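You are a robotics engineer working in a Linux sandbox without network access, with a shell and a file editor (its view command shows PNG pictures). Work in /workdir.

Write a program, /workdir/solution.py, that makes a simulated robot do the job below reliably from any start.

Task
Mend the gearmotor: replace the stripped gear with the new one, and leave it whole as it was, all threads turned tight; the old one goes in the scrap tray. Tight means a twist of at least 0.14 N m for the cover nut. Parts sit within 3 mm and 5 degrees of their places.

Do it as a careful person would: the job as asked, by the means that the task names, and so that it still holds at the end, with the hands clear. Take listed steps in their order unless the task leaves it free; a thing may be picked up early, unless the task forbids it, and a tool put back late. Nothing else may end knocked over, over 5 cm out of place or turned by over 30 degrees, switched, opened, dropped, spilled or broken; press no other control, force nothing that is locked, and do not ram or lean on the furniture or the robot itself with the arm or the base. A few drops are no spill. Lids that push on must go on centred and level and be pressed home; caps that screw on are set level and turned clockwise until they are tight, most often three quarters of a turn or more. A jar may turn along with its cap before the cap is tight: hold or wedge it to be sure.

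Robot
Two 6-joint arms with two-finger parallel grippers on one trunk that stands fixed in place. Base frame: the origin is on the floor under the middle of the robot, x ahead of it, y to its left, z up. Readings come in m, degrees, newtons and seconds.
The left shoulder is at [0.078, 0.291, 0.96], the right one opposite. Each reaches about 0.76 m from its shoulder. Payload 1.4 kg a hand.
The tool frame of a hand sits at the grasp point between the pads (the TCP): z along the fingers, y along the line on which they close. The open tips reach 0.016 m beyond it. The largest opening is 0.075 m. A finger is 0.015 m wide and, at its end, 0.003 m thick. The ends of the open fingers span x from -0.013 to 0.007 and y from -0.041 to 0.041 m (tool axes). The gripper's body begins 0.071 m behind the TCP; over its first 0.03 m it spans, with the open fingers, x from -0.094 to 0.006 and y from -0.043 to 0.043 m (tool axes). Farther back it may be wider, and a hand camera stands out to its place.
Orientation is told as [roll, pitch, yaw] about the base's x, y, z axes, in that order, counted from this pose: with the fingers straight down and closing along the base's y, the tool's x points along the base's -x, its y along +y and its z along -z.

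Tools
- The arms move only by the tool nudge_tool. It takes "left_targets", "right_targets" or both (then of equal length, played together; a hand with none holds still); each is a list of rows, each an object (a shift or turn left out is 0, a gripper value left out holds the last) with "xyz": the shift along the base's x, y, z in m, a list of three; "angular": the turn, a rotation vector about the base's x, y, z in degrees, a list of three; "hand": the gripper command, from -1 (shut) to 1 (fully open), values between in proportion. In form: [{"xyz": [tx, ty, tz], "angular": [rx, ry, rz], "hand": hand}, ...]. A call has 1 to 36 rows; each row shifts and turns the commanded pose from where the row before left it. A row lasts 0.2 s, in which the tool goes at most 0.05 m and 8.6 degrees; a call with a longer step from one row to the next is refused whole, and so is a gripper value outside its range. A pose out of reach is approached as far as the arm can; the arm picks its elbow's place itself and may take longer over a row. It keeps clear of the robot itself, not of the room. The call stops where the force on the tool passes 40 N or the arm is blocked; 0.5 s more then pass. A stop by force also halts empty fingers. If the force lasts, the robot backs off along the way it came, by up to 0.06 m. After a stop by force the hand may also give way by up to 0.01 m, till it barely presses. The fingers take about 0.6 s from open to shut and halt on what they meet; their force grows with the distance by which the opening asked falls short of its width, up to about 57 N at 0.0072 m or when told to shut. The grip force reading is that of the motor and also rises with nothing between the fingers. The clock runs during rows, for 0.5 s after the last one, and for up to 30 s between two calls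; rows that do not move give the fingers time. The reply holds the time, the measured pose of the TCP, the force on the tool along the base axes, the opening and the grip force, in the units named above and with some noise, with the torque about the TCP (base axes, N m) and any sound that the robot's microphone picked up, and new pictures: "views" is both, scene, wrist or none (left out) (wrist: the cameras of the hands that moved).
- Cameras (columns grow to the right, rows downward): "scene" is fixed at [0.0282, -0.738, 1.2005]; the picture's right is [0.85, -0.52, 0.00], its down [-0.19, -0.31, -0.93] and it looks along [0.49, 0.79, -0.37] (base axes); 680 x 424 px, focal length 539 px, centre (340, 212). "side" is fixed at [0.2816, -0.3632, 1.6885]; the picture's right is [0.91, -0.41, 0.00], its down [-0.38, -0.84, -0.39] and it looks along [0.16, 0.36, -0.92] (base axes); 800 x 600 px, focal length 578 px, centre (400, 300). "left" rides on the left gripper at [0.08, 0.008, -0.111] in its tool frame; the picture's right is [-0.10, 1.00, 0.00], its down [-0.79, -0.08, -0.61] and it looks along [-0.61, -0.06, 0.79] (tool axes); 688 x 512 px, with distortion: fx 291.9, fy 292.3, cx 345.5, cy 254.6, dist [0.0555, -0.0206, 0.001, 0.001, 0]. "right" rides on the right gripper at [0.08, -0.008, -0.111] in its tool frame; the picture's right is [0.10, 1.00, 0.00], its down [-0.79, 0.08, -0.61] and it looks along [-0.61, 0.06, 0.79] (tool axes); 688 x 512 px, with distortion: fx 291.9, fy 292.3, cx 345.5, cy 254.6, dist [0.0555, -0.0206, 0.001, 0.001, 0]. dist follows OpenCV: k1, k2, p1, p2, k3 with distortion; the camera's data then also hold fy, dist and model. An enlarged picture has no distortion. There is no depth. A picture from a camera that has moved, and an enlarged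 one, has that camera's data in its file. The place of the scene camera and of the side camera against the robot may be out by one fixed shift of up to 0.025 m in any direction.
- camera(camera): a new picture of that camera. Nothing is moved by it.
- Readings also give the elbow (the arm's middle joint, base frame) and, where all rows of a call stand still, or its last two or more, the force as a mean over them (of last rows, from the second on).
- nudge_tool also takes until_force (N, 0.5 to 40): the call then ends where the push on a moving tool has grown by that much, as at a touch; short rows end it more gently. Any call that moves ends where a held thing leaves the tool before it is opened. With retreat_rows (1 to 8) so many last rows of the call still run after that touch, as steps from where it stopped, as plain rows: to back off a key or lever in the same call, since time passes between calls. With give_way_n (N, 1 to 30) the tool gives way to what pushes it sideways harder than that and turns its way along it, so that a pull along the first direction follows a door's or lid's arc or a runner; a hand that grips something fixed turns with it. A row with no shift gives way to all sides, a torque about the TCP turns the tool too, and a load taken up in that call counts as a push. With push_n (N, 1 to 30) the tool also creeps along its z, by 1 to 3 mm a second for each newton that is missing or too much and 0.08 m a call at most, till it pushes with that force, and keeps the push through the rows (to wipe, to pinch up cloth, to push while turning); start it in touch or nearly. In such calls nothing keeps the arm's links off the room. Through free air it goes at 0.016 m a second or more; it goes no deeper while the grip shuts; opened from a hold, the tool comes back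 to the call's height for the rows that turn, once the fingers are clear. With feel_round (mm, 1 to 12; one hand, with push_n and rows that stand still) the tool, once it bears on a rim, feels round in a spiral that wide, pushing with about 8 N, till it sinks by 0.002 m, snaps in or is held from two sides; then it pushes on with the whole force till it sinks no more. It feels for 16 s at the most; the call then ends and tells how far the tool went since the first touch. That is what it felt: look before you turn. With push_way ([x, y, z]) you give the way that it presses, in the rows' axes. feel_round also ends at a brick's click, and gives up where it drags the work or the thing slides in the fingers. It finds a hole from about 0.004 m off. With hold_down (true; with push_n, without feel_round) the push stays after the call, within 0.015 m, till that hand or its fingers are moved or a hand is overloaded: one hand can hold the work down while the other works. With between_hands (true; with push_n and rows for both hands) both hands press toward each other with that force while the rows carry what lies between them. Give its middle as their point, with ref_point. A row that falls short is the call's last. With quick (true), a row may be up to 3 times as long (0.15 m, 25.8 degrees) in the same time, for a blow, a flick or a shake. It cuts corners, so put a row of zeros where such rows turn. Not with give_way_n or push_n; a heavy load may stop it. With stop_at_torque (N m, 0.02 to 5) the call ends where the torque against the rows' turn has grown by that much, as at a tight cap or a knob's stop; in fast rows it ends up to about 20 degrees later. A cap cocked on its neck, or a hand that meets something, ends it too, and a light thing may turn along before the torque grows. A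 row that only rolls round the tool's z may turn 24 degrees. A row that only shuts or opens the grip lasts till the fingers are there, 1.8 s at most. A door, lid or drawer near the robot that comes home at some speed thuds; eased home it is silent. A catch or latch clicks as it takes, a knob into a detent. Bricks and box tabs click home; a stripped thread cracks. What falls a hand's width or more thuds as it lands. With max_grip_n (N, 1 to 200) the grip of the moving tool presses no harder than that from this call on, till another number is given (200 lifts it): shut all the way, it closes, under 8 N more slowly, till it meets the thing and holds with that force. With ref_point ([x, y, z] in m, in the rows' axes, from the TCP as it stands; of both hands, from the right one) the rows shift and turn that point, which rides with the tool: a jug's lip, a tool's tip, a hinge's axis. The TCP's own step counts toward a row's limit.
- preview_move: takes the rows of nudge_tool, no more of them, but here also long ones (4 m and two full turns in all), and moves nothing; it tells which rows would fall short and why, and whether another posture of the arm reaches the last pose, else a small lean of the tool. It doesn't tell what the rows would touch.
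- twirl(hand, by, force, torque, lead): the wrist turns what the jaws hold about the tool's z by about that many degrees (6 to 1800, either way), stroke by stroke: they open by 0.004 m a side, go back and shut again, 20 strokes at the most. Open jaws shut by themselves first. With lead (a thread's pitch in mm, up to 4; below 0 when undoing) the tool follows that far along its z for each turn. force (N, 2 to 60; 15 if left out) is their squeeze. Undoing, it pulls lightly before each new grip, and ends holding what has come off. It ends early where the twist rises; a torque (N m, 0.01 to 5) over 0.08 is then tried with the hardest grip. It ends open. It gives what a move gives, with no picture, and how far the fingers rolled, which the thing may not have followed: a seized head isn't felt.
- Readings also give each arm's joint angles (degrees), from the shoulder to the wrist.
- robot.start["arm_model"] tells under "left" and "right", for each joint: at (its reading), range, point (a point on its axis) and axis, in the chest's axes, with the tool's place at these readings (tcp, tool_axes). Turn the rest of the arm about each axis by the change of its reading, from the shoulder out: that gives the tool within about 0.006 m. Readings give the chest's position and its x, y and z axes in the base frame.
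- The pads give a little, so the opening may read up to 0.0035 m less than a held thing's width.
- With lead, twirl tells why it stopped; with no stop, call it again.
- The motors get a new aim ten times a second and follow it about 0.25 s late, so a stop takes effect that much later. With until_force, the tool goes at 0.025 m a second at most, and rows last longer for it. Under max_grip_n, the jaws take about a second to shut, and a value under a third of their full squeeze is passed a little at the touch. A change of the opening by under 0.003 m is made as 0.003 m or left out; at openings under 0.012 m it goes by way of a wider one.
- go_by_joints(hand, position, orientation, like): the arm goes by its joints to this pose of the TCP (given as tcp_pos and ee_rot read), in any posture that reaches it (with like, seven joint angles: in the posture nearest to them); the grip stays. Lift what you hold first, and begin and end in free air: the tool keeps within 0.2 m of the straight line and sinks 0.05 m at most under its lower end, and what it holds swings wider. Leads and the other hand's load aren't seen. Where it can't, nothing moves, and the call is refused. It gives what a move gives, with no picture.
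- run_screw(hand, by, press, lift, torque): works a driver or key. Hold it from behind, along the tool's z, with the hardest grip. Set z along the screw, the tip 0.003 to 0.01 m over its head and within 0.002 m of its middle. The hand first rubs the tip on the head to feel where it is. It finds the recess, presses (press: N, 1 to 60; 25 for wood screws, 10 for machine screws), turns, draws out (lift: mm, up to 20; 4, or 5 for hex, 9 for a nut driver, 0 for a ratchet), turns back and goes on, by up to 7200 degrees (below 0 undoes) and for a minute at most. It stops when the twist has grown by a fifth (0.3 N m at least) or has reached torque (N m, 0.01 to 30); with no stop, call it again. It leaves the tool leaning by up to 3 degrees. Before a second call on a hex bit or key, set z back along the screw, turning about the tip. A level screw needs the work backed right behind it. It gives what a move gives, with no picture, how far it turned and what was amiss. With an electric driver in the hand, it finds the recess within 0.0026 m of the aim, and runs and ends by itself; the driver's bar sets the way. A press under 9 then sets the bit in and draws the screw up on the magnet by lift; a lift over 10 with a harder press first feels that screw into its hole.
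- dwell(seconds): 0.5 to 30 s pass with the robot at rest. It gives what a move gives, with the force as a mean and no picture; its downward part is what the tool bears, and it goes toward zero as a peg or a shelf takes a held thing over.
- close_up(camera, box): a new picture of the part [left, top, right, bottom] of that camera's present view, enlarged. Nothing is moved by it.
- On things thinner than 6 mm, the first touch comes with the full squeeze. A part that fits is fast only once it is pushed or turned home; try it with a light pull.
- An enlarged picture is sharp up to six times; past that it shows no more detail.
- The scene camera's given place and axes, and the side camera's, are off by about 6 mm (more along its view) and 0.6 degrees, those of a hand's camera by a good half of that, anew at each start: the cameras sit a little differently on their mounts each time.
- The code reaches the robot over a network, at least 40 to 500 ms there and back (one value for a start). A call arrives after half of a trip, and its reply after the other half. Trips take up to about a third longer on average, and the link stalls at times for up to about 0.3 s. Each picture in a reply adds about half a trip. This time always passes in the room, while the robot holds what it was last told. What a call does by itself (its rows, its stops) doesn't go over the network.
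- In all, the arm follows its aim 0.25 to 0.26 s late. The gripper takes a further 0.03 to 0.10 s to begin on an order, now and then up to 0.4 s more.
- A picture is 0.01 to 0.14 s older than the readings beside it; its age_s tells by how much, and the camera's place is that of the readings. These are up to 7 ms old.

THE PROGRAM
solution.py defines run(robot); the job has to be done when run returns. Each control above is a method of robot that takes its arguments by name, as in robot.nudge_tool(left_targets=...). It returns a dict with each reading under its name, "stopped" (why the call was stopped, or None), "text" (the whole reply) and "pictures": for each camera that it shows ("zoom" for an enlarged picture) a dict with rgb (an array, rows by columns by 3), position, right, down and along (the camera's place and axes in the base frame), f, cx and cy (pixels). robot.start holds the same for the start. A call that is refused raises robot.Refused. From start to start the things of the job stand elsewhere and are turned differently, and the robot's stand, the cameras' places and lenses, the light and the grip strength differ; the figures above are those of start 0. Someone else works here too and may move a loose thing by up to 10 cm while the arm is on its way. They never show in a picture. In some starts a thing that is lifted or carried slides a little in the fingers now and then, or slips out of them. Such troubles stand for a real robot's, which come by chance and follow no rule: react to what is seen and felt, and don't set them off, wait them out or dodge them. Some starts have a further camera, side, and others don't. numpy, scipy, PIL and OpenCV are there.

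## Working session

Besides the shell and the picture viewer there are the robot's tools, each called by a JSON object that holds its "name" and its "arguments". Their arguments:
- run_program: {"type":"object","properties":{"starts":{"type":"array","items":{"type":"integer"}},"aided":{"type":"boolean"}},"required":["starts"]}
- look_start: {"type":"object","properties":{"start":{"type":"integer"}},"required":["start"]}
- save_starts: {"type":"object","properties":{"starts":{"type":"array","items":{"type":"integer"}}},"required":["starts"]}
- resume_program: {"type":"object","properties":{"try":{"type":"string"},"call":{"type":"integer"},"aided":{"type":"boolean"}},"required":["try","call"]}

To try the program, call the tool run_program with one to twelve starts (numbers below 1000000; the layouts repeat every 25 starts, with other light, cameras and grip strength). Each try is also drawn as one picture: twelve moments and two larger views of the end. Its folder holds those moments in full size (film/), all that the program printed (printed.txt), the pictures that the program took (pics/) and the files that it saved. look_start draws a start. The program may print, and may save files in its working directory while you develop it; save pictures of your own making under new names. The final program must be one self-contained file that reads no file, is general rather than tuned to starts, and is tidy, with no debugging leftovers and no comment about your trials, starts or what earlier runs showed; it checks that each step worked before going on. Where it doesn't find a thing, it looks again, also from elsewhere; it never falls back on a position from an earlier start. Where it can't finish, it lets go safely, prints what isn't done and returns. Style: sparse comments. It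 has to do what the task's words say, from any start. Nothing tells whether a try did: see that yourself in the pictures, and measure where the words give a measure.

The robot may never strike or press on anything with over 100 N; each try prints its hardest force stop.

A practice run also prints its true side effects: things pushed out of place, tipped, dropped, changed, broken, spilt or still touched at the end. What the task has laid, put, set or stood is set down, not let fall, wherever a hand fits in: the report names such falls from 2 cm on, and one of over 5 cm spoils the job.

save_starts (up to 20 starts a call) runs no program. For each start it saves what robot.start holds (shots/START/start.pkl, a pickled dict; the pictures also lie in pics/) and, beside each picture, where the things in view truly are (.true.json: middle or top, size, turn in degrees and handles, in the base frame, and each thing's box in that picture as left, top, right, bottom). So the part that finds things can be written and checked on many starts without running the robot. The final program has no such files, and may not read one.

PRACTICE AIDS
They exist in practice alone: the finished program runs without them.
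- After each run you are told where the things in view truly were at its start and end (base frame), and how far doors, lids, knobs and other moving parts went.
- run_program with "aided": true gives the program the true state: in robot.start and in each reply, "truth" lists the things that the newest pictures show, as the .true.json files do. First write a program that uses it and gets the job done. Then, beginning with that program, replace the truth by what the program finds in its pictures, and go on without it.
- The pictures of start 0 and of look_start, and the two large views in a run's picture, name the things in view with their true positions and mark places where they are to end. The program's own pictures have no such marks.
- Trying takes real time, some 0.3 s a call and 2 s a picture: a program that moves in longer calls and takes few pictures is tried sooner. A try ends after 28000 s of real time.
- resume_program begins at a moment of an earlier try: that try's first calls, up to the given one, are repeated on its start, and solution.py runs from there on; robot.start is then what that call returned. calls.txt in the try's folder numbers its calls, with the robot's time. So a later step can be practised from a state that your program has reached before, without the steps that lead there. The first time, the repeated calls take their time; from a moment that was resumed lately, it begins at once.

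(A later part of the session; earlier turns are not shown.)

```bash
cd /workdir/dev; cat scene.py
```

```text
from arm import *
# ---------------------------------------------------------------- the scene


def blobs(mask, least):
    _, _, stats, centres = cv2.connectedComponentsWithStats(mask.astype(np.uint8))
    return centres[1:][stats[1:, cv2.CC_STAT_AREA] >= least]


def motor_guesses(view, eye):
    """Poses of the closed motor in the camera, from its two nuts and the bush between them."""
    tint = looks(cv2.blur(view.image, (3, 3)))
    rays = view.rays(blobs((tint[..., 1] < -0.17) & (np.abs(tint[..., 0] - 0.07) < 0.16), 15)[:30])
    triples = np.array(list(itertools.permutations(range(len(rays)), 3)), int).reshape(-1, 3)
    guesses = {}
    for tilt in range(-12, 13, 2):
        tilted = eye @ pose(R=rot(X * tilt))
        a, b, c = (on_level(tilted, rays, BENCH + height)[k] for k, height in zip(triples.T, (108, 105, 108)))
        scale = 2 * POST / norm(c - a, axis=1)
        miss = norm((a + (c - a) * (POST + SHAFT) / (2 * POST) - b)[:, :2], axis=1)
        cost = ((scale - 1) / 0.08) ** 2 + (miss / 5) ** 2 + (tilt / 6) ** 2
        for k in np.flatnonzero(cost < 14):
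            top = eye[:3, 3] + scale[k] * ((a[k] + c[k]) / 2 - eye[:3, 3])
            guesses.setdefault(k, []).append((cost[k], inv(tilted) @ pose(top - 108 * Z, rot(Z * yaw_of(c[k] - a[k])))))
    return [T for _, T in sorted((min(tilts, key=rank) for tilts in guesses.values()), key=rank)[:8]]


class Scene:
    """The motor, the parts and a map of the bench."""

    CELL = 4.0

    def __init__(self):
        self.motor, self.frame = None, frame_solids()
        self.frame_points = np.vstack([solid.rim() for solid in self.frame])
        self.nuts, self.cover, self.tray = [nut('first nut', -POST), nut('second nut', POST)], cover(), tray()
        self.old, self.new = gear('stripped gear', BROWN, 0, 19.0), gear('new gear', WHITE, 0, 19.25)
        self.gears = [gear('black gear', BLACK, 1, 19.9), gear('blue gear', BLUE, 2, 20.7),
                      gear('gold gear', BRASS, 3, 21.5, 14.0), gear('output gear', STEEL, 4, 22.3)]
        self.new.seated = False
        self.parts = [*self.nuts, self.cover, self.old, self.new, *self.gears, self.tray]
        x, y = np.meshgrid(np.arange(40, 900, self.CELL), np.arange(-800, 800, self.CELL), indexing='ij')
        self.cells = np.dstack([x, y, np.full(x.shape, BENCH)])
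        self.mat, self.low = np.zeros(x.shape, bool), np.zeros(x.shape, bool)
        self.terrain = np.zeros((0, 3))

    @property
    def back(self):
        return self.motor[:3, 1] * np.sign(self.motor[:3, 1] @ self.motor[:3, 3])

    def where(self, part):
        return shifted(self.motor @ part.home, Z * part.rise) if part.seated else part.T

    def bodies(self, motor, eye, but=None):
        """The parts in a camera's frame, given the motor's pose in it."""
        seated = [(p.solids, motor @ shifted(p.home, Z * p.rise)) for p in self.parts if p.seated and p is not but]
        return seated + [(p.solids, inv(eye) @ p.T) for p in self.parts if not p.seated and p.T is not None and p is not but]

    def fit_motor(self, arm, views, prior, spread):
        hand, eye = arm.in_view(views[0]), arm.eye(views[0])
        T, info, _, met = track(views, self.frame, prior, spread, lambda T: hand + self.bodies(T, eye))
        return T, info, met

    def anchor(self, arm, views):
        """Find the motor in an arm's views without knowing where it is."""
        spread = np.diag([5.0] * 3 + [4.0, 3.0, 2.0]) ** 2
        spread = pose_spread(spread, 100 * Z)
        fits = [(*self.fit_motor(arm, [view], guess, spread), view) for view in views for guess in motor_guesses(view, arm.eye(view))]
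        fits = [fit for fit in fits if fit[2] > 0.6]
        if not fits:
            return False
        T, info, _, view = max(fits, key=lambda fit: fit[2])
        if self.motor is None:
            eye = arm.eye(view)
            seen = eye @ T
            level = swing(seen[:3, 2], Z)
            centre = eye[:3, 3] + level @ (seen[:3, 3] - eye[:3, 3])
            self.motor = pose([*centre[:2], BENCH], level @ seen[:3, :3])
        arm.forget(view)
        arm.learn(view, self.motor, T, info)
        return True

    def fix(self, arm, views):
        """Correct the arm's errors by the motor, where enough of it shows."""
        view = views[0]
        arm.forget(view)
        prior = inv(arm.eye(view)) @ self.motor
        if view.inside(view.project(apply(prior, self.frame_points))).mean() < 0.2:
            return
        before = arm.truth(view.q)  # dev
        fits = []
        for wider in (1, 9):
            spread = wider * arm.spread(view, self.motor)
            T, info, met = self.fit_motor(arm, views, prior, spread)
            jump = untwist(inv(prior) @ T)
            fits.append((met * (jump @ np.linalg.solve(spread, jump) < 100), wider, T, info - np.linalg.inv(spread)))
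            if fits[-1][0] > 0.55:
                break
        met, wider, T, info = max(fits, key=lambda fit: fit[0] - 0.015 * fit[1])
        if met > 0.45:
            arm.doubt = arm.doubt * np.sqrt(wider)
            arm.learn(view, self.motor, T, info + 1e-4 * np.eye(6))
        good = met > 0.45  # dev
        print('   fix', arm.side, good, 'wide' * (wider > 1), round(met, 2), 'maha', round(jump @ np.linalg.solve(spread, jump), 1), 'dtool', arm.truth(view.q)[:3, 3] - before[:3, 3], turn_of(arm.truth(view.q)[:3, :3] @ before[:3, :3].T), view.q.round())  # dev
        LOG.append(dict(side=arm.side, q=view.q, T=T, info=info, met=met, camera=arm.camera, motor=self.motor, held=arm.held and arm.held.name, force=arm.force))  # dev

    # The loose parts

    def around(self, arm, view, part=None):
        """All known bodies but one in a view's frame."""
        eye = arm.eye(view)
        motor = inv(eye) @ self.motor
        return arm.in_view(view, part) + [(self.frame, motor), ([STAND], inv(eye))] + self.bodies(motor, eye, part)

    def sight(self, arm, views, part, guess, spread):
        """Fit a part to views near a guess. Returns how well its edges bear it out (0..1), and its pose."""
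        eye, others = arm.eye(views[0]), self.around(arm, views[0], part)
        spread = np.diag(np.array(spread, float) * [1, 1, 1, 1, 1, 1 if part.radius > 50 else 0.001]) ** 2
        T, _, met, _ = track(views, part.solids, inv(eye) @ guess, spread, lambda T: others)
        # The part's size in the picture tells its distance only to about a hundredth.
        ray = eye[:3, :3] @ T[:3, 3]
        doubt = ((0.02 if part.radius > 50 else 0.012) * ray[2]) ** 2
        T = shifted(eye @ T, ray / ray[2] * (guess - eye @ T)[2, 3] * doubt / (doubt + spread[2, 2]))
        print('   sight', part.name, 'met', round(met, 2), 'd', untwist(inv(guess) @ T))  # dev
        return met, T

    def tinted(self, arm, view, part, T):
        """Whether the view has the part's colour where the part would show."""
        T = inv(arm.eye(view)) @ T
        outline = view.project(apply(T, part.points))
        pixels = np.linspace(np.maximum(outline.min(0), 0), np.minimum(outline.max(0), view.size - 1), 40).T
        pixels = np.dstack(np.meshgrid(*pixels)).reshape(-1, 2)
        depth, stuff = cast([(part.solids, T)], np.zeros(3), view.rays(pixels))
        shows = (stuff == part.stuff) & (depth < cast(self.around(arm, view, part), np.zeros(3), view.rays(pixels))[0])
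        print('   colour', round(view.sample(pixels[None], view.likeness(part.stuff))[0, shows].sum() / max(shows.sum(), 30), 2))  # dev
        return view.sample(pixels[None], view.likeness(part.stuff))[0, shows].sum() > 0.4 * max(shows.sum(), 30)

    def recognise(self, arm, views, part, guess, spread, unsure):
        """Like sight, but if unsure, try the other ways in which the part might lie."""
        def credit(fit, bias):
            """Nothing sinks into the bench. An overturned nut also shows the edges of an upright one, so it wins a tie."""
            sunk = max(0.0, BENCH - 1 - apply(fit[1], part.points)[:, 2].min())
            return fit[0] - 0.03 * sunk + (0.06 if part in self.nuts and fit[1][2, 2] < -0.9 else bias), *fit

        mark, T = fit = self.sight(arm, views, part, guess, spread)
        if unsure and (part.dropped or 0.2 < mark < 0.8):
            foot = np.r_[apply(T if mark > 0.2 else guess, part.core)[:2], max(BENCH, apply(guess, part.points)[:, 2].min())]
            others = [credit(self.sight(arm, views, part, lying, (3, 3, 3, 9, 9, 0)), -0.06) for lying in part.lyings(foot)]
            _, mark, T = max([credit(fit, 0.0), *others], key=rank)
        return mark, T

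    def hidden(self, part, T, eye):
        """The share of a part that the motor's frame or the robot's stand hides from a camera."""
        sights = apply(T, part.points[::5]) - eye[:3, 3]
        depth, _ = cast([(self.frame, self.motor), ([STAND], np.eye(4))], eye[:3, 3], unit(sights))
        return np.mean(depth < norm(sights, axis=1) - 3)

    def on_pin(self, arm, views, part):
        """How well the views bear out a part on its pin or stud, and how high it stands over its seat."""
        home, others = inv(arm.eye(views[0])) @ self.motor @ part.home, self.around(arm, views[0], part)
        spread = np.diag([0.5, 0.5, 2.0, 0.5, 0.5, 0.5]) ** 2
        fits = [track(views, part.solids, home @ pose(Z * rise), spread, lambda T: others) for rise in np.arange(0, part.entry, 6)]
        fits = [(met, (inv(home) @ T)[2, 3]) for T, _, met, _ in fits]
        mark, rise = max(fits, key=lambda fit: fit[0] - 0.02 * abs(fit[1]))
        return mark, max(0.0, rise)

    def patches(self, arm, view, part, level=0.0):
        """Poses on a level where a view shows a patch of the part's colour and size, each with a mark up to 1."""
        pixels = np.dstack(np.meshgrid(np.arange(1.5, view.size[0], 4), np.arange(1.5, view.size[1], 4)))
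        depth, stuff = (a.reshape(pixels.shape[:2]) for a in cast(self.around(arm, view, part), np.zeros(3), view.rays(pixels.reshape(-1, 2))))
        akin = [STEEL, WHITE] if part.stuff in (STEEL, WHITE) else [BRASS, BROWN] if part.stuff in (BRASS, BROWN) else [part.stuff]
        depth = np.where(np.isin(stuff, akin), 1.0, np.minimum(depth, 5000)).astype(np.float32)
        seen = apply(inv(arm.eye(view)), self.cells + Z * (level + part.middle))
        pixel = view.project(seen)
        shows = view.inside(pixel) & (view.sample(pixel / 4 - 0.4, cv2.erode(depth, np.ones((2, 2)))) > norm(seen, axis=-1) - 15)
        shows &= seen[..., 2] > 0.5 * norm(seen, axis=-1)
        like = view.sample(pixel, view.likeness(part.stuff)) * shows
        local, behind = np.abs(apply(inv(self.motor), self.cells)), (self.cells - self.motor[:3, 3]) @ self.back
        allowed = (local[..., 0] < 135) & (local[..., 1] < (35 if level else 60))
        allowed |= (level == 0) & (self.gaps(self.mat | self.low) < min(part.radius, 50) + 16) & (norm(local, axis=-1) < 560) & (behind < 200)
        found, size = [], int(part.radius / self.CELL) + 5
        for turn in range(0, 360 if part is self.cover else 180, 10) if part.radius > 50 else (0,):
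            corners = (rot(Z * turn) @ part.points.T).T[:, 1::-1] / self.CELL + size
            foot = cv2.fillConvexPoly(np.zeros((2 * size + 1,) * 2, np.float32), cv2.convexHull(np.rint(corners).astype(np.int32)), 1)
            ring = cv2.dilate(foot, np.ones((9, 9))) - cv2.dilate(foot, np.ones((3, 3)))
            inner, outer = ([cv2.filter2D(a.astype(np.float32), -1, k / k.sum()) for a in (like, shows)] for k in (foot, ring))
            mark = allowed * (inner[0] / (0.75 * inner[1] + 0.25) - outer[0] / (outer[1] + 0.1))
            peaks = np.argwhere((mark > 0.25) & (mark == cv2.dilate(mark, np.ones((size, size)))))
            found += [(mark[i, j], pose(self.cells[i, j] + Z * level, rot(Z * turn))) for i, j in peaks]
        return sorted(found, key=lambda patch: -patch[0])

    # The bench

    def chart(self, view, eye):
        """Mark the cells of the bench that show bare in a view."""
        seen = apply(inv(eye), self.cells)
        pixel = view.project(seen)
        bare = cv2.erode(cv2.morphologyEx(view.mat().astype(np.uint8), cv2.MORPH_CLOSE, np.ones((3, 3))), np.ones((3, 3)))
        self.mat |= (view.sample(pixel, bare.astype(np.float32)) > 0.5) & view.inside(pixel) & (seen[..., 2] > 0.5 * norm(seen, axis=-1))

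    def still_bare(self, arm, view, cells):
        """Whether nothing has come to lie on these cells; what has is taken off the chart."""
        seen = apply(inv(arm.eye(view)), self.cells[cells])
        pixel = view.project(seen)
        shows = view.inside(pixel, 4) & (cast(self.around(arm, view), np.zeros(3), unit(seen))[0] > norm(seen, axis=1))
        covered = shows & (view.sample(pixel[None], view.mat().astype(np.float32))[0] < 0.5)
        print('   bare', shows.mean().round(2), covered.sum(), 'of', len(covered))  # dev
        if covered.sum() < max(8, 0.08 * shows.sum()):
            return True
        self.mat[cells] &= ~covered
        return False

    def footprint(self, part, T, margin=0.0):
        cells = np.rint((apply(T, part.points)[:, 1::-1] - self.cells[0, 0, 1::-1]) / self.CELL).astype(np.int32)
        return self.gaps(cv2.fillConvexPoly(np.zeros(self.mat.shape, np.uint8), cv2.convexHull(cells), 1) > 0) <= margin

    def gaps(self, free):
        return self.CELL * cv2.distanceTransform((~free).astype(np.uint8), cv2.DIST_L2, 5)

    def raise_terrain(self):
        """What isn't bare bench or a known thing counts as a heap that gets higher toward its middle."""
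        local = apply(inv(self.motor), self.cells)
        behind = (self.cells - self.motor[:3, 3]) @ self.back
        known = (np.abs(local[..., 0]) < 136) & (np.abs(behind) < 50) | self.low
        hull = cv2.fillConvexPoly(np.zeros(self.mat.shape, np.uint8), cv2.convexHull(cv2.findNonZero(self.mat.astype(np.uint8))), 1)
        free = self.mat | known | (cv2.erode(hull, np.ones((5, 5))) == 0) & (behind < 0)
        gap = self.gaps(free)
        count, label = cv2.connectedComponents((~free).astype(np.uint8))
        deep = np.array([gap[label == k].max(initial=0) for k in range(count)])[label] > 45
        height = np.where(deep, np.minimum(1.5 * gap + 5, 280), np.minimum(gap + 2, 22))
        keep = ~free & (gap < 200) & ((gap < 40) | (np.indices(gap.shape) % 2 == 0).all(0))
        self.terrain = np.vstack([(self.cells + height[..., None] * Z)[keep], STAND.rim()])

    def obstacles(self, near, but=()):
        things = [apply(self.where(p), p.points) for p in self.parts if p not in but and self.where(p) is not None]
        points = np.vstack([self.terrain, apply(self.motor, self.frame_points), *things])
        return points[norm(points[:, :2] - near[:2], axis=1) < 200]


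LOG = []  # dev
```

```bash
cd /workdir/dev; cat hands.py
```

```text
from scene import *
# ---------------------------------------------------------------- handling

CRUISE = BENCH + 128
PITCHES = (-35, -25, -12, 0, 15, 30, 45)
CANTS = (0, -5, 5, -10, 10, -15, 15)
LOOKOUTS = ((-38, 330), (-15, 400, 215), (15, 330), (50, 270), (25, 250))


def turned(T, heading):
    """The pose of a round part, spun about its own axis to a heading."""
    return pose(T[:3, 3], swing(Z, T[:3, 2]) @ rot(Z * heading))


class Hands:
    """Moving the arms about, and finding, taking and setting down parts. A hold is a part's pose in the hand."""

    def __init__(self, robot):
        self.robot, self.scene = robot, Scene()
        self.arms, self.busy = [Arm(robot, 'left'), Arm(robot, 'right')], None

    def st(self, arm, tag):  # dev
        P = apply(inv(self.scene.motor), arm.tips if arm.held is None else arm.load[:3, 3]) if self.scene.motor is not None else ''  # dev
        print(f'{arm.reply["time"]:7.1f}', arm.side[0], tag, P, 'w', round(arm.width, 1), 'F', arm.force, 'T', arm.torque, arm.reply.get('sound') or '')  # dev

    @property
    def ready(self):
        return [arm for arm in self.arms if arm.anchored]

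    def lookout(self, arm, azimuth, reach=290.0, height=245.0, pitch=8.0):
        azimuth *= np.sign(arm.chain.base[1])
        return hand_at(arm.chain.base * [1, 1, 0] + rot(Z * azimuth) @ [reach, 0, BENCH + height], azimuth, pitch)

    def aloft(self, arm, T):
        """The pose, raised till the fingers and their load pass over the motor."""
        lowest = apply(T, TIP)[2] if arm.held is None else apply(T @ arm.hold, arm.held.points)[:, 2].min()
        return shifted(T, Z * max(0.0, CRUISE - lowest))

    def use(self, arm):
        """Only one arm is at work; the other one waits at its last lookout."""
        if self.busy not in (None, arm):
            self.travel(self.busy, self.lookout(self.busy, *LOOKOUTS[-1]), 200, exact=False)
        self.busy = arm

    def travel(self, arm, T, speed=150.0, opening=None, exact=True):
        """Go up, over and down to a pose."""
        start, (T, *last) = arm.tool, arm.glide(T) if exact else [T]
        if norm((T - start)[:2, 3]) < 8 and norm(turn_of(T[:3, :3] @ start[:3, :3].T)) < 8:
            steps = arm.line(start, T, speed / 2)
        else:
            up, over = self.aloft(arm, start), self.aloft(arm, T)
            steps = arm.line(start, up, speed / 2) + [up] * int(up[2, 3] > start[2, 3] + 5) + arm.sweep(up, over, speed)
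            if over[2, 3] > T[2, 3] + 1:
                steps += [over] + arm.line(over, T, speed / 2)
        if opening is not None:
            steps[len(steps) // 2] = (steps[len(steps) // 2], opening)
        arm.follow(steps + last, rest=int(not exact))
        arm.trim()

    # Choosing how to hold

    def holds(self, part):
        return [inv(hand_at(Z * (part.height + 5 * np.sin(np.radians(pitch))), heading, pitch))
                for pitch in (0, 10, 20, 30, 40) for heading in ((0, 180) if part is self.scene.cover else (0,))]

    def way(self, arm, part, T, hold, cants=(0,)):
        """The best turn for a part at T in this hold, with a mark that is negative if it won't do."""
        scene, facing = self.scene, yaw_of(self.scene.back)
        points, best = None, (-9.0, T)
        headings = facing + np.arange(-165, 181, 15)
        if part.fallen:  # across the arm, where the wrist can lean far to either side
            headings = yaw_of(T[:3, 3] - arm.chain.base) + np.array([-100, -85, -70, 70, 85, 100])
        turns = [T] if part is scene.cover else [turned(T, heading) for heading in headings]
        for turn, cant in itertools.product(turns, cants):
            G = turn @ part.canted(cant)
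            H = G @ inv(hold)
            high = shifted(H, Z * max(0.0, CRUISE - T[2, 3]))
            slack = min(arm.slack(H), arm.slack(high) + 5)
            if slack < 1:
                continue
            points = scene.obstacles(T[:3, 3], [part]) if points is None else points
            clear = min(hand_clearance(H, part.width + 11, points), hand_clearance(high, part.width + 11, points) - 5)
            hidden = scene.hidden(part, T, shifted(H, 15 * Z) @ arm.camera)
            askance = abs(wrap(yaw_of(-H[:3, 0]) - facing)) / 300 + angle_between(H[:3, 2], -Z) / 200
            mark = min(slack / 16, 1) + min(clear / 8, 1) - askance - hidden / 2 - abs(cant) / 30
            best = max(best, (mark if clear > 1 else min(mark, 0) + clear - 1.5, G), key=rank)
        return best

    def stroke(self, arm, nut, hold, margin=4.0):
        """The longest range of headings through which a nut can be turned on its stud."""
        T = self.scene.motor @ nut.home
        points, runs = self.scene.obstacles(T[:3, 3], self.scene.nuts + [self.scene.cover]), [[0]]
        headings = yaw_of(T[:3, 3] - arm.chain.base) + np.arange(-140, 141, 5)
        poses = [turned(T, heading) @ inv(hold) for heading in headings]
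        good = [min(arm.slack(H), arm.slack(shifted(H, 25 * Z)) + 5) > margin and hand_clearance(H, 30, points) > 5 for H in poses]
        runs += [[heading for _, heading in run] for fine, run in itertools.groupby(zip(good, headings), lambda pair: pair[0]) if fine]
        run = max(runs, key=len)
        return run[0], run[-1]

    def mark(self, arm, part, T, hold, cants):
        if part in self.scene.nuts and T[2, 3] > BENCH + POST_TOP:
            low, high = self.stroke(arm, part, hold, 9.0)
            return (high - low - 30 - 1.5 * angle_between(hold[2, :3], -Z)) / 100
        return self.way(arm, part, T, hold, cants)[0]

    def choose(self, part, places, arms=None, cants=(0,)):
        """The mark, arm and hold that serve best at all the places."""
        options = [(min(self.mark(arm, part, T, hold, cants) for T in places), arm, hold)
                   for arm in arms or self.ready for hold in self.holds(part)]
        print('   choose', part.name, ' '.join(f'{a.side[0]}{angle_between(h[2, :3], -Z):.0f}:{m:.2f}' for m, a, h in options if m > -0.3))  # dev
        return max(options, key=lambda option: option[0] + 0.15 * (option[1] is self.busy and option[0] > 0))

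    def spot(self, part, holds, near):
        """A free place on the bench that each (arm, hold) can serve, or None."""
        scene = self.scene
        taken = ~scene.mat
        for other in scene.parts:
            for T in (other.berth, None if other.seated else other.T):
                if T is not None and other is not part:
                    taken = taken | scene.footprint(other, T)
        room = scene.gaps(taken)
        long = part is scene.cover
        cells = scene.cells[::3, ::3][room[::3, ::3] > (14 if long else part.radius) + 20]
        cost = norm(cells[:, :2] - near[:2], axis=1) + 2 * np.maximum(0, (cells - scene.motor[:3, 3]) @ scene.back)
        best = (np.inf, None)
        for k in np.argsort(cost)[:1500]:
            for turn in (0, -30, 30, -60, 60, 90) if long else (0,):
                T = pose(cells[k], rot(Z * turn) @ scene.motor[:3, :3])
                price = cost[k] + abs(turn)
                if price > best[0]:
                    continue
                under = np.rint((apply(T, part.points)[:, :2] - scene.cells[0, 0, :2]) / scene.CELL).astype(int)
                if room[tuple(np.clip(under, 0, np.array(room.shape) - 1).T)].min() > 16:
                    mark = min(self.way(arm, part, T, hold)[0] for arm, hold in holds)
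                    if mark > 0:
                        best = min(best, (price + 250 * (2 - mark), T), key=rank)
            if cost[k] + 40 > best[0]:
                break
        return best[1]

    # Looking

    def close_view(self, arm, part, T):
        middle = apply(T, Z * part.middle)
        return arm.look(middle, np.clip(norm(middle - arm.eye()[:3, 3]) / np.clip(6 * part.radius - 15, 55, 115), 1.3, 4))

    def look(self, arm, part, T):
        """A close and a whole view of a part's place. They also correct the arm by the motor."""
        views = [arm.look(), self.close_view(arm, part, T)]
        self.scene.fix(arm, views)
        self.shot(arm, ('held ' if arm.held is part else 'over ') + part.name, views)  # dev
        return views if part.radius > 50 else views[::-1]

    def shot(self, arm, tag, views):  # dev
        keep_shot(self, arm, tag, views)  # dev

    def check_place(self, arm, part, close):
        """See that a loose part is where it is thought to be, and correct that. A close hand shades its colour."""
        scene = self.scene
        views = self.look(arm, part, scene.where(part))
        if part.seated or scene.hidden(part, part.T, arm.eye()) > 0.6:
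            return
        spread = (3, 3, 1.5, 1, 1, 2) if close else (5, 5, 2, 1, 1, 4)
        mark, T = scene.recognise(arm, views, part, part.T, spread, part.dropped or not part.square)
        if mark < 0.42 or not (close and mark > 0.6 or scene.tinted(arm, views[0], part, T)):
            part.decoys.append(part.T[:3, 3])
            part.lose(part.T)
            raise Trouble(f'the {part.name} is not where it was')
        if angle_between(T[:3, 2], part.T[:3, 2]) > 22:
            self.locate(part, T)
            raise Trouble(f'the {part.name} lies otherwise than it seemed')
        part.T = T

    def check_hold(self, arm, pushed=False):
        """See how the part lies in the fingers. A push may have tipped it, but only a clear view can tell."""
        part = arm.held
        views = self.look(arm, part, arm.load)
        for spread, need in (((2, 2, 1.5, 1, 3 if pushed else 1, 2), 0.7), ((2, 2, 1.5, 0.3, 0.3, 2), 0.35),
                             ((0.2 * part.radius + 2, 3, 4, 6, 8, 3), 0.5)):
            mark, T = self.scene.sight(arm, views, part, arm.load, spread)
            if mark > need:
                arm.hold = inv(arm.tool) @ T
                return
        raise Trouble(f'the {part.name} has shifted in the fingers')

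    def check_seat(self, arm, part):
        """See that a part that was let go sits right down in its place."""
        home = self.scene.motor @ part.home
        mark, part.rise = self.scene.on_pin(arm, self.look(arm, part, home), part)
        print('   seat', round(mark, 2), round(part.rise, 1))  # dev
        if mark < 0.35:
            part.lose(home, True)
            raise Trouble(f'the {part.name} is not in its place')
        if not part.at_home:
            raise Trouble(f'the {part.name} stands too high')
        part.rise = 0.0

    def spy(self, arm, view, part, present=False):
        """The mark and pose of the best likeness of a loose part in a view. A present view can be enlarged."""
        scene = self.scene
        patches = scene.patches(arm, view, part)[:3]
        if present and part is not scene.tray:
            patches += scene.patches(arm, view, part, DECK)[:1]
        spread = (12, 12, 1.5, 1, 1, 8) if part is scene.tray else (4, 4, 3, 5, 5, 5)
        fits = [(0.0, None)]
        for _, T in patches:
            if sum(norm(T[:3, 3] - decoy) < 12 for decoy in part.decoys) < 2:
                views = [self.close_view(arm, part, T), view] if present and part.radius < 50 else [view]
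                mark, T = scene.recognise(arm, views, part, T, spread, True)
                fits.append((mark * scene.tinted(arm, views[0], part, T), T))
        return max(fits, key=rank)

    def vantage(self, point):
        """An arm and a pose from which its camera looks down on a point as steeply as it can, or None."""
        options = []
        for arm, turn, lean in itertools.product(self.ready, (0, -40, 40, -75, 75), (8, 25)):
            out = rot(Z * yaw_of(point - arm.chain.base))
            R = out @ rot(-Y * lean) @ hand_turn(turn, 0)
            for short in range(-60, 300, 30):
                eye = np.r_[point[:2], BENCH + 300] - out @ (X * short + rot(Z * turn) @ X * 90)
                T = pose(eye - R @ arm.camera[:3, 3], R)
                column, row = arm.whole.project(apply(inv(T @ arm.camera), point)) / arm.whole.size
                fine = abs(column - 0.5) < 0.35 and 0.14 < row < 0.4 and arm.slack(T) > 2 and arm.joints_for(T)[2] < 120
                if fine and hand_clearance(T, 75, self.scene.obstacles(T[:3, 3])) > 20:
                    options.append((norm((eye - point)[:2]) + abs(turn) / 4 + 50 * (arm is not self.busy), arm, T))
        return min(options, key=rank)[1:] if options else None

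    def inspect(self, point):
        """Look down on a point, and bring the chart up to date. Returns the arm and its view, or None."""
        vantage = self.vantage(point)
        if vantage is None:
            return None
        arm, T = vantage
        self.use(arm)
        self.travel(arm, T, 200, exact=False)
        view = arm.look()
        self.scene.fix(arm, [view])
        self.scene.chart(view, arm.eye(view))
        self.scene.raise_terrain()
        self.shot(arm, 'search new gear', [view, view])  # dev
        return arm, view

    def find(self, part):
        """Search for a part, from where it was last seen outward."""
        scene = self.scene
        last = scene.motor[:3, 3] + 70 * scene.back if part.last is None else part.last[:3, 3]
        points = [apply(scene.motor, X * u) + behind * scene.back for u in range(-260, 521, 130) for behind in (70, -110, -240)]
        points = [last] + sorted(points, key=lambda point: norm(point - last))
        for count, point in enumerate(2 * points):
            if count == len(points):
                part.decoys, part.dropped = [], True
            try:
                seen = self.inspect(point)
            except Trouble:
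                continue
            if seen is None:
                continue
            mark, T = self.spy(*seen, part, True)
            if point is last and part.home is not None and norm((last - apply(scene.motor, part.home[:3, 3]))[:2]) < 12:
                seated, rise = scene.on_pin(seen[0], [self.close_view(seen[0], part, scene.motor @ part.home), seen[1]], part)
                if seated > max(mark, 0.55):
                    part.seated, part.square, part.fallen = True, True, False
                    part.rise = min(rise, THREAD_START) if part in scene.nuts else rise
                    return
            if mark > 0.55:
                self.locate(part, T)
                return
        raise Lost(f'the {part.name} is nowhere to be seen')

    def locate(self, part, T):
        tilt = angle_between(T[:3, 2], Z)
        part.square, part.fallen = part is self.scene.tray or tilt < 4 and T[2, 3] < BENCH + 3, tilt > 35
        part.T = pose([*T[:2, 3], BENCH], rot(Z * yaw_of(T[:3, 0]))) if part.square else T
        self.scene.low |= self.scene.footprint(part, T, 8)
        self.scene.raise_terrain()
        print('   found', part.name, apply(inv(self.scene.motor), T[:3, 3]), 'tilt', round(angle_between(T[:3, 2], Z), 1))  # dev

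    def survey(self):
        """Find the motor, the new gear and the tray, calibrate the arms and chart the bench."""
        scene, views = self.scene, {arm: [] for arm in self.arms}
        for arm in self.arms:
            arm.go(shifted(arm.tool, Z * max(0.0, BENCH + 220 - arm.tips[2])), 100)
            self.travel(arm, self.lookout(arm, *LOOKOUTS[-1]), 200, 75, exact=False)
        for arm in self.arms:
            close = []
            for lookout in LOOKOUTS:
                self.travel(arm, self.lookout(arm, *lookout), 220, exact=False)
                views[arm].append(arm.look())
                close.append(arm.look(apply(arm.tool, 8 * Z), 2.6))
            arm.calibrate(close)
            scene.anchor(arm, views[arm])
            print('   anchor', arm.side, arm.anchored, arm.camera[:3, 3])  # dev
        for (turn, reach, pitch), arm in itertools.product(((0, 400, 38), (10, 460, 32), (25, 380, 30), (-15, 340, 42)), self.arms):
            if not arm.anchored:
                azimuth = -30 if scene.motor is None else yaw_of(scene.motor[:3, 3] - arm.chain.base) * np.sign(arm.chain.base[1])
                self.use(arm)
                self.travel(arm, self.lookout(arm, max(azimuth + turn, -55), reach, 225, pitch), 200, exact=False)
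                views[arm].append(arm.look())
                scene.anchor(arm, views[arm][-1:])
                print('   anchor', arm.side, arm.anchored)  # dev
        if scene.motor is None:
            raise Lost('the gearmotor is nowhere to be seen')
        seen = [(arm, view) for arm in self.ready for view in views[arm]]
        for arm, view in seen:
            scene.fix(arm, [view])
        for arm, view in seen:
            scene.chart(view, arm.eye(view))
        scene.raise_terrain()
        print('motor', scene.motor[:3, 3], yaw_of(scene.motor[:3, 0]))  # dev
        seen += filter(None, [self.inspect(apply(scene.motor, X * u) + 70 * scene.back) for u in (-60, 60)])
        for part in (scene.tray, scene.new):
            mark, T = max((self.spy(arm, view, part) for arm, view in seen), key=rank)
            if mark > 0.55:
                self.locate(part, T)
            else:
                self.find(part)

    # Taking and setting down

    def take(self, arm, part, hold, cants=(0,)):
        def facing(T):
            return T if part is self.scene.cover else turned(T, yaw_of(G[:3, 0]))

        G = self.way(arm, part, self.scene.where(part), hold, cants)[1]
        grasp = inv(facing(self.scene.where(part))) @ G @ inv(hold)
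        self.seize(arm, part, hold, lambda T: facing(T) @ grasp)

    def seize(self, arm, part, hold, grasp):
        """Close in on a part and lift it. The grasp gives the hand's pose for the part's, which each look corrects."""
        def over(height):
            return shifted(grasp(self.scene.where(part)), Z * height)

        self.use(arm)
        self.travel(arm, self.aloft(arm, over(25)), opening=part.width + 11, exact=False)
        self.check_place(arm, part, False)
        arm.place(over(20), 9, 80)
        self.check_place(arm, part, True)
        arm.place(over(0))
        self.st(arm, 'at ' + part.name)  # dev
        arm.follow([0.0])
        self.st(arm, 'gripped')  # dev
        self.lift(arm, part, over(0) @ hold)

    def confirm(self, arm, part):
        """Shut fingers that don't hold the part leave its place in doubt."""
        if not arm.grips(part):
            part.lose(self.scene.where(part), True)
            raise Trouble(f'the fingers missed the {part.name}')

    def lift(self, arm, part, T):
        """Raise the gripped part from its pose, straight up while it is on a pin."""
        self.confirm(arm, part)
        arm.held, arm.hold = part, inv(arm.tool) @ T
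        guided, part.seated, part.T, part.rise, part.decoys = part.seated, False, None, 0.0, []
        start = arm.tool
        if guided:
            arm.go(shifted(start, Z * (part.entry + 5)), 25)
            self.st(arm, 'drawn')  # dev
        arm.go(self.aloft(arm, start), 60)

    def hover(self, arm, T):
        """Carry the load to over a pose, and look."""
        self.travel(arm, self.aloft(arm, self.way(arm, arm.held, T, arm.hold)[1] @ inv(arm.hold)), exact=False)
        view = arm.look()
        self.scene.fix(arm, [view])
        self.shot(arm, 'hover ' + arm.held.name, [view, view])  # dev
        return view

    def set_down(self, arm, T):
        """Lower the load till what lies under it takes it over."""
        part = arm.held
        G = self.way(arm, part, T, arm.hold)[1]
        self.travel(arm, shifted(G, 8 * Z) @ inv(arm.hold))
        for depth in (5, 9, 13, 17):
            arm.go(shifted(G, -depth * Z) @ inv(arm.hold), 20)
            self.st(arm, f'down {depth}')  # dev
            if arm.load[2, 3] > G[2, 3] - depth + 2:
                break
        part.T, part.square, part.berth = pose([*arm.load[:2, 3], G[2, 3]], G[:3, :3]), True, None
        arm.open(part.width + 11)
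        arm.go(shifted(arm.tool, 30 * Z))
        if part.fallen:
            part.lose(part.T, True)

    def put_aside(self, arm, holds, near):
        """Set the load on a free place."""
        part, scene = arm.held, self.scene
        for _ in range(4):
            T, part.berth = self.spot(part, holds, near) if part.berth is None else part.berth, None
            if T is None:
                raise Trouble(f'there is no free place for the {part.name}')
            if scene.still_bare(arm, self.hover(arm, T), scene.footprint(part, T, 8)):
                break
        self.set_down(arm, T)

    # Standing a fallen part up

    def astride(self, part, heading, pitch, T):
        """The hand's pose across the girth of a part at T, as deep as the bench allows."""
        H = pose(apply(T, part.core), hand_turn(heading, pitch)) @ pose(5 * Z - TIP)
        return shifted(H, Z * max(0.0, BENCH + 2 - apply(H, HAND_POINTS)[:, 2].min()))

    def turn_over(self, part):
        """Take a fallen part with the hand leaning one way, and set it down leaning the other way."""
        T, options = part.T, []
        points, level = self.scene.obstacles(T[:3, 3], [part]), angle_between(T[:3, 2], -Z) < 15
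        for arm, turn, pitch in itertools.product(self.ready, range(0, 360, 20 if level else 180), PITCHES):
            heading = yaw_of(T[:3, 2]) + turn
            H = self.astride(part, heading, pitch, T)
            slack = min(arm.slack(H), arm.slack(self.aloft(arm, H)) + 5, 15)
            if slack > 2 and hand_clearance(H, part.width + 11, points) > 2:
                for then in PITCHES:
                    end = hand_at(0, 0, then)
                    G = end @ inv(H) @ T
                    lowest = np.vstack([apply(G, part.points), apply(end, HAND_POINTS)])[:, 2].min()
                    hold = inv(end) @ pose([*apply(G, part.core)[:2], lowest])
                    cost = angle_between(G[:3, 2], Z) + (abs(pitch) + abs(then)) / 20 - slack / 3
                    cost += self.flip_cost(angle_between(G[:3, 2], Z))  # dev
                    options.append((cost, arm, then, hold, functools.partial(self.astride, part, heading, pitch)))
        tried = set()
        for _, arm, then, hold, grasp in sorted(options, key=rank):
            if (arm, then) not in tried:
                tried.add((arm, then))
                part.berth = self.spot(part, [(arm, hold)], T[:3, 3])
                if part.berth is not None:
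                    print('   turn over', arm.side, 'tilt', round(angle_between(T[:3, 2], Z)), 'heading, pitch', np.round(grasp.args[1:]), 'then', then, 'cost', round(_), apply(inv(self.scene.motor), part.berth[:3, 3]))  # dev
                    self.seize(arm, part, hold, grasp)
                    return self.put_aside(arm, [(arm, hold)], T[:3, 3])
        part.lose(T)
        raise Trouble(f'the fallen {part.name} can\'t be reached')

    def flip_cost(self, tilt):  # dev
        return 0  # dev


from keep import keep_shot  # dev
```

```bash
cd /workdir/dev; cat job.py
```

```text
from hands import *
# ---------------------------------------------------------------- the job

NUT_OPENING = 29.0
TIGHT = 0.22  # N m beyond the wrist's own friction


def spiral(radius, pitch=1.0, step=0.9):
    points, angle = [], 4.0
    while pitch * angle < 2 * np.pi * radius:
        r = pitch * angle / (2 * np.pi)
        points.append(rot(Z * np.degrees(angle)) @ X * r)
        angle += min(step / r, 1.0)
    return points


class Job(Hands):
    """Fitting parts, turning nuts, and the order of it all."""

    def mount(self, arm):
        """Thread the held gear or cover onto its pin and lower it onto its seat."""
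        part, scene = arm.held, self.scene
        G, entry = self.way(arm, part, scene.motor @ part.home, arm.hold)[1], part.entry

        def at(height, aside=0.0, turn=0.0):
            return shifted(G, Z * height + aside) @ pose(part.bore, rot(Z * turn)) @ pose(-part.bore) @ inv(arm.hold)

        def height():
            return (apply(arm.load, part.bore) - G[:3, 3])[2]

        def waggle(level, swings):
            """Press to under a level, turning to and fro and drawing lengthwise, till the part sinks that far."""
            for by in swings:
                time = np.sign(by) * np.linspace(-1, 1, 60 * bool(by))
                steps = [at(level, 2.5 * t * scene.motor[:3, 0], by * np.sin(4 * np.pi * t)) for t in time]
                arm.follow(arm.line(arm.tool, at(level), 20) + steps + [at(level), at(level - 3)])
                self.st(arm, f'waggle {level:.1f} by {by}: {height():.1f}')  # dev
                if height() < level + (0.5 if level > 0 else 5):
                    return
            raise Trouble(f'the {part.name} would not go down')

        if part is scene.cover:  # from any closer it hides the motor's ends
            self.travel(arm, at(entry + 65), exact=False)
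            scene.fix(arm, [arm.look()])
        self.travel(arm, at(entry + 11))
        for radius in (0, 3, 4, 4, 5):
            if radius > 3:
                arm.place(at(entry + 9), 9)
            if radius != 3:
                self.check_hold(arm, radius > 0)
            steps = arm.glide(at(entry - 0.5), 4.5)
            arm.follow(arm.line(arm.tool, steps[0], 50) + steps[1:] + [at(entry - 3), at(entry - 5), at(entry - 7)])
            self.st(arm, f'pushed {height() - entry:.1f}')  # dev
            if radius and height() > entry - 4.5:
                arm.follow([at(entry - 4.5, aside) for aside in spiral(radius)] + [at(entry - 4.5), at(entry - 7)])
                self.st(arm, f'spiral {height() - entry:.1f}')  # dev
            if height() < entry - 4.5:
                break
            if not radius:  # the touch tells the part's true height, and so its distance from the camera
                sight = arm.hold[:3, 3] - arm.camera[:3, 3]
                arm.hold = shifted(arm.hold, sight * 0.7 * np.clip(entry - height(), -3, 3) / (arm.tool[2, :3] @ sight))
        else:
            raise Trouble(f'the {part.name} would not go onto its pin')
        if part is scene.cover:
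            waggle(STUD_TOP - POST_TOP - 4, (0, 1.5, -2.5, 3, -2))
        waggle(-1, (0, 0.5, -1) if part is scene.cover else (0, 6, -10))
        part.seated = True
        arm.open(part.width + 11)
        arm.go(shifted(arm.tool, 22 * Z))
        self.check_seat(arm, part)

    # Nuts

    def at_nut(self, nut, hold, heading, rise):
        return shifted(turned(self.scene.motor @ nut.home, heading), Z * rise) @ inv(hold)

    def arc(self, arm, nut, hold, end, rise, lead=0.0, step=18.0):
        """Steps round a stud, from the hand's present heading to another one. They ease in and out."""
        out = yaw_of(arm.tips - arm.chain.base)
        by = end - out - wrap(yaw_of((arm.tool @ hold)[:3, 0]) - out)

        def at(share):
            return self.at_nut(nut, hold, end - (1 - share) * by, rise + lead * share * by / 360)

        shares = np.linspace(0, 1, 25)
        travel = np.abs(np.diff([arm.joints_for(at(share)) for share in shares], axis=0))
        rows = np.cumsum([0, *(travel / [6, 4, 7, 9, 12, step]).max(1) + 1e-6])
        time = np.linspace(0, 1, int(rows[-1]) + 2)[1:]
        return [at(share) for share in np.interp(0.3 * time + 0.35 * (1 - np.cos(np.pi * time)), rows / rows[-1], shares)]

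    def circle(self, arm, nut, hold, rise, ends):
        """Come over a stud and look at the motor from the middle and both ends of the stroke."""
        self.use(arm)
        self.travel(arm, self.at_nut(nut, hold, np.mean(self.stroke(arm, nut, hold)), rise), exact=False,
                    opening=NUT_OPENING if arm.held is None else None)
        self.scene.fix(arm, [arm.look()])
        for end in ends:
            arm.follow(self.arc(arm, nut, hold, self.stroke(arm, nut, hold)[end], rise), quick=True)
            self.scene.fix(arm, [arm.look()])
        low, high = self.stroke(arm, nut, hold)
        print('   stroke', arm.side, round(angle_between(hold[2, :3], -Z)), round(low), round(high))  # dev
        if high - low < 40:
            raise Trouble(f'the {nut.name} is out of reach')
        return low, high

    def regrip(self, arm, nut, hold, heading):
        steps = self.arc(arm, nut, hold, heading, nut.rise)
        arm.follow([NUT_OPENING] + steps + [shifted(steps[-1], 0.2 * Z), 0.0], quick=True, rest=0)
        self.confirm(arm, nut)

    def comes_off(self, arm, nut, hold, heading):
        """Pull lightly on the gripped nut."""
        down, before = self.at_nut(nut, hold, heading, nut.rise), arm.tips[2]
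        arm.go(shifted(down, Z * (15 - arm.miss(down)[2])), 45)
        self.st(arm, f'pulled, rose by {arm.tips[2] - before:.1f}')  # dev
        self.confirm(arm, nut)
        if arm.tips[2] > before + 4.5:
            return True
        arm.go(down, 75, rest=0)
        return False

    def unscrew(self, arm, nut, hold):
        low, high = self.circle(arm, nut, hold, 25, (1, 0))
        arm.place(self.at_nut(nut, hold, low, nut.rise))
        for _ in range(int(3600 / (high - low))):
            self.regrip(arm, nut, hold, low)
            arm.follow(self.arc(arm, nut, hold, high, nut.rise, THREAD), quick=True, rest=0)
            nut.rise = min(nut.rise + THREAD * (high - low) / 360, THREAD_START)
            self.st(arm, f'rise {nut.rise:.2f}')  # dev
            if nut.rise > THREAD_START - THREAD and self.comes_off(arm, nut, hold, high):
                nut.seated = False
                return self.lift(arm, nut, arm.tool @ hold)
        raise Trouble(f'the {nut.name} would not come off')

    def start_nut(self, arm):
        """Set the held nut on its stud and turn it till the thread holds it."""
        nut = arm.held
        low, high = self.circle(arm, nut, arm.hold, nut.entry + 13, (1, 0))
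        begin = min(high, (low + high) / 2 + 20)
        end = max(low, begin - 90)
        for attempt, radius in enumerate((0, 0, 2.5, 3)):
            steps = self.arc(arm, nut, arm.hold, begin, nut.entry + 10)
            arm.follow(steps + arm.glide(steps[-1])[1:], quick=True, rest=0)
            self.check_hold(arm, attempt > 0)
            arm.place(self.at_nut(nut, arm.hold, begin, nut.entry + 3), 1.0, tries=2)
            self.st(arm, 'over stud')  # dev
            steps = arm.glide(self.at_nut(nut, arm.hold, begin, nut.entry - 0.5), 4.5)
            steps += [shifted(steps[-1], -depth * Z) for depth in (2.5, 4.5, 6)]
            steps += [shifted(steps[-1], aside) for aside in spiral(radius)] + steps[-1:]
            arm.follow(arm.line(arm.tool, steps[0], 50) + steps[1:])
            self.st(arm, f'pushed {radius}')  # dev
            arm.follow(self.arc(arm, nut, arm.hold, end, nut.entry - 6.5, step=15), quick=True)
            self.st(arm, 'turned')  # dev
            nut.rise = THREAD_START - THREAD * (begin - end) / 360
            if not self.comes_off(arm, nut, arm.hold, end):
                nut.seated, arm.held = True, None
                return low, high
        raise Trouble(f'the {nut.name} would not take its thread')

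    def run_down(self, arm, nut, hold, low, high):
        """Turn a started nut down, stroke by stroke, till it is tight."""
        for _ in range(int(4000 / (high - low))):
            self.regrip(arm, nut, hold, high)
            steps = self.arc(arm, nut, hold, low, nut.rise - 0.5, THREAD, 18 if nut.rise > 1.5 else 12)
            try:
                arm.follow(steps, quick=True, rest=0, stop_at_torque=0.1)
                nut.rise, resists = max(nut.rise - THREAD * (high - low) / 360, -0.5), arm.torque[2] > 0.15
            except Trouble:
                resists = True
            self.st(arm, f'rise {nut.rise:.2f} {resists}')  # dev
            if (resists or nut.rise <= -0.5) and self.nip(arm, nut, hold, low, min(high, (low + high) / 2 + 45)):
                arm.open(NUT_OPENING)
                arm.go(shifted(arm.tool, 25 * Z))
                return self.check_seat(arm, nut)
        raise Trouble(f'the {nut.name} would not come tight')

    def nip(self, arm, nut, hold, low, high):
        """Turn the nut on in small steps, weighing the twist against that of the empty hand. Tells if it got tight."""
        def creep(heading):
            arm.follow([self.at_nut(nut, hold, heading + left, nut.rise) for left in (2.5, 0)], rest=2)
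            return arm.torque[2]

        arm.open(NUT_OPENING)
        arm.follow(self.arc(arm, nut, hold, high, nut.rise), quick=True, rest=0)
        idle, twists = np.mean([creep(high - step) for step in (5, 10, 15)]), []
        arm.follow([0.0], rest=0)
        for heading in np.arange(high - 20, low - 1, -5):
            twists.append(creep(heading) - idle)
            self.st(arm, f'   nip {heading:.0f} idle {idle:.2f} twist {twists[-1]:.2f}')  # dev
            if not arm.grips(nut) or len(twists) > 3 and max(twists) < 0.07:
                return False
            if len(twists) > 1 and np.mean(twists[-2:]) > TIGHT:
                return True
        return sum(twist > 0.8 * TIGHT for twist in twists) > 3

    # The steps. Each can be begun again from wherever its part has got to.

    def best(self, part, T):
        mark, arm, hold = self.choose(part, [T])
        if mark <= 0:
            raise Trouble(f'the {part.name} can\'t be reached')
        return arm, hold

    def stage(self, part, goal):
        """Set a part on a free place from which it can be taken to a goal."""
        def merit(pair):
            (mark, arm, _), (next_mark, next_arm, _) = pair
            return mark + next_mark + 0.6 * (arm is next_arm) + 0.2 * (arm is self.busy)

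        T = self.scene.where(part)
        cants = (0,) if part.seated or self.choose(part, [T])[0] > 0.5 else CANTS
        options = [self.choose(part, [T], [arm], cants) for arm in self.ready], [self.choose(part, [goal], [arm]) for arm in self.ready]
        for first, second in sorted(itertools.product(*options), key=merit, reverse=True):
            holds = [first[1:], second[1:]]
            berth = self.spot(part, holds, goal[:3, 3]) if min(first[0], second[0]) > 0 else None
            if berth is not None:
                part.berth = berth
                if part.seated and part in self.scene.nuts:
                    self.unscrew(first[1], part, first[2])
                else:
                    self.take(first[1], part, first[2], cants)
                return self.put_aside(first[1], holds, goal[:3, 3])
        if not part.seated:
            part.lose(T)
        raise Trouble(f'the {part.name} can\'t be brought within reach')

    def fetch(self, part, goal):
        """Take a part in a hold that also serves at the goal."""
        mark, arm, hold = self.choose(part, [self.scene.where(part), goal])
        if not part.square or mark < max(0.01, self.choose(part, [goal])[0] / 2):
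            self.stage(part, goal)
            _, arm, hold = self.choose(part, [part.T, goal])
        self.take(arm, part, hold)
        return arm, hold

    def remove(self, part):
        if part.seated or not part.square:
            self.stage(part, self.scene.motor @ part.home)

    def scrapped(self, part):
        tray, T = self.scene.tray.T, self.scene.where(part)
        return part is self.scene.old and tray is not None and (np.abs((inv(tray) @ T)[:3, 3]) < [55, 40, 30]).all()

    def in_tray(self, mark):
        """A place on the tray's floor: its middle, unless another one gets a better mark."""
        places = [self.scene.tray.T @ pose([u, v, 4]) for u in (0, -25, 25) for v in (0, -12, 12)]
        return max(places, key=lambda T: min(mark(T), 0.8))

    def scrap(self, part):
        scene, tray = self.scene, self.scene.tray
        if tray.T is None:
            self.find(tray)
        if self.scrapped(part) and (part.fallen or self.choose(part, [part.T])[0] <= 0):
            return
        place = self.in_tray(lambda T: self.choose(part, [T])[0])
        arm, _ = self.fetch(part, place)
        for _ in range(2):
            mark, T = self.spy(arm, self.hover(arm, place), tray)
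            print('   tray', round(mark, 2), None if T is None else untwist(inv(tray.T) @ T))  # dev
            if mark < 0.42:
                tray.lose(tray.T)
                raise Trouble('the scrap tray is not where it was')
            moved = norm((T - tray.T)[:3, 3])
            self.locate(tray, T)
            place = self.in_tray(lambda T: self.way(arm, part, T, arm.hold)[0])
            if self.way(arm, part, place, arm.hold)[0] <= 0:
                raise Trouble('the scrap tray is out of reach')
            if moved < 20:
                break
        self.set_down(arm, place)
        mark, part.T = scene.sight(arm, self.look(arm, part, place), part, part.T, (3, 3, 2, 1, 1, 1))
        if mark < 0.35:
            part.lose(place, True)
            self.find(part)
        if not self.scrapped(part):
            raise Trouble(f'the {part.name} is not in the tray')

    def refit(self, part):
        if not part.at_home:
            self.mount(self.fetch(part, self.scene.motor @ part.home)[0])

    def fasten(self, nut):
        home = self.scene.motor @ nut.home
        if nut.seated:
            arm, hold = self.best(nut, home)
            low, high = self.circle(arm, nut, hold, 25, (0, 1))
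            arm.place(self.at_nut(nut, hold, high, nut.rise))
        else:
            arm, hold = self.fetch(nut, home)
            low, high = self.start_nut(arm)
        self.run_down(arm, nut, hold, low, high)

    def recover(self, part):
        """Get the hand clear after a mishap, and the part into a known place."""
        arm = self.busy
        if arm.held is not None and not arm.grips(part):
            part.lose(arm.load, True)
            arm.held = None
        if arm.held is None:
            arm.open(max(arm.width, part.width + 11))
        arm.go(self.aloft(arm, shifted(arm.tool, 20 * Z)), 40)
        if arm.held is not None:
            self.put_aside(arm, [(arm, arm.hold)], arm.load[:3, 3])
        if self.scene.where(part) is None:
            self.find(part)

    def insist(self, step, part):
        print(f'== {step.__name__} {part.name} at {self.busy and self.busy.reply["time"]}')  # dev
        for attempt in range(12):
            try:
                if attempt:
                    self.recover(part)
                if not part.fallen or self.scrapped(part):
                    return step(part)
                self.turn_over(part)
            except Trouble as trouble:
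                print(f'Trouble: {trouble}.')
        raise Lost(f'the {part.name} could not be dealt with')

    def plan(self):
        scene = self.scene
        steps = [(self.remove, part) for part in (*scene.nuts, scene.cover, *scene.gears[::-1])] + [(self.scrap, scene.old)]
        return steps + [(self.refit, part) for part in (scene.new, *scene.gears, scene.cover)] + [(self.fasten, nut) for nut in scene.nuts]

    def prepare(self):
        scene, home = self.scene, self.scene.cover.home
        self.survey()
        # Keep room for the long cover, and a place where the hands can pass a gear to each other.
        scene.cover.berth = self.spot(scene.cover, [self.best(scene.cover, scene.motor @ home)], scene.motor[:3, 3])
        scene.old.berth = self.spot(scene.old, [(arm, self.holds(scene.old)[2]) for arm in self.ready], scene.motor[:3, 3])

    def withdraw(self):
        """Set down whatever is held, and take the hand away."""
        arm = self.busy
        if arm is not None:
            if arm.held is not None and arm.grips(arm.held):
                self.put_aside(arm, [(arm, arm.hold)], arm.load[:3, 3])
            arm.open(max(arm.width, NUT_OPENING))
            self.use(None)


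def run(robot):
    job = Job(robot)
    todo = job.plan()
    try:
        job.prepare()
        while todo:
            job.insist(*todo[0])
            todo.pop(0)
    except (Lost, Trouble, robot.Refused) as trouble:
        print(f'Stopped: {trouble}. Not done:', ', '.join(f'{step.__name__} the {part.name}' for step, part in todo))
    try:
        job.withdraw()
    except (Trouble, robot.Refused) as trouble:
        print(f'The hand is not clear: {trouble}.')
```

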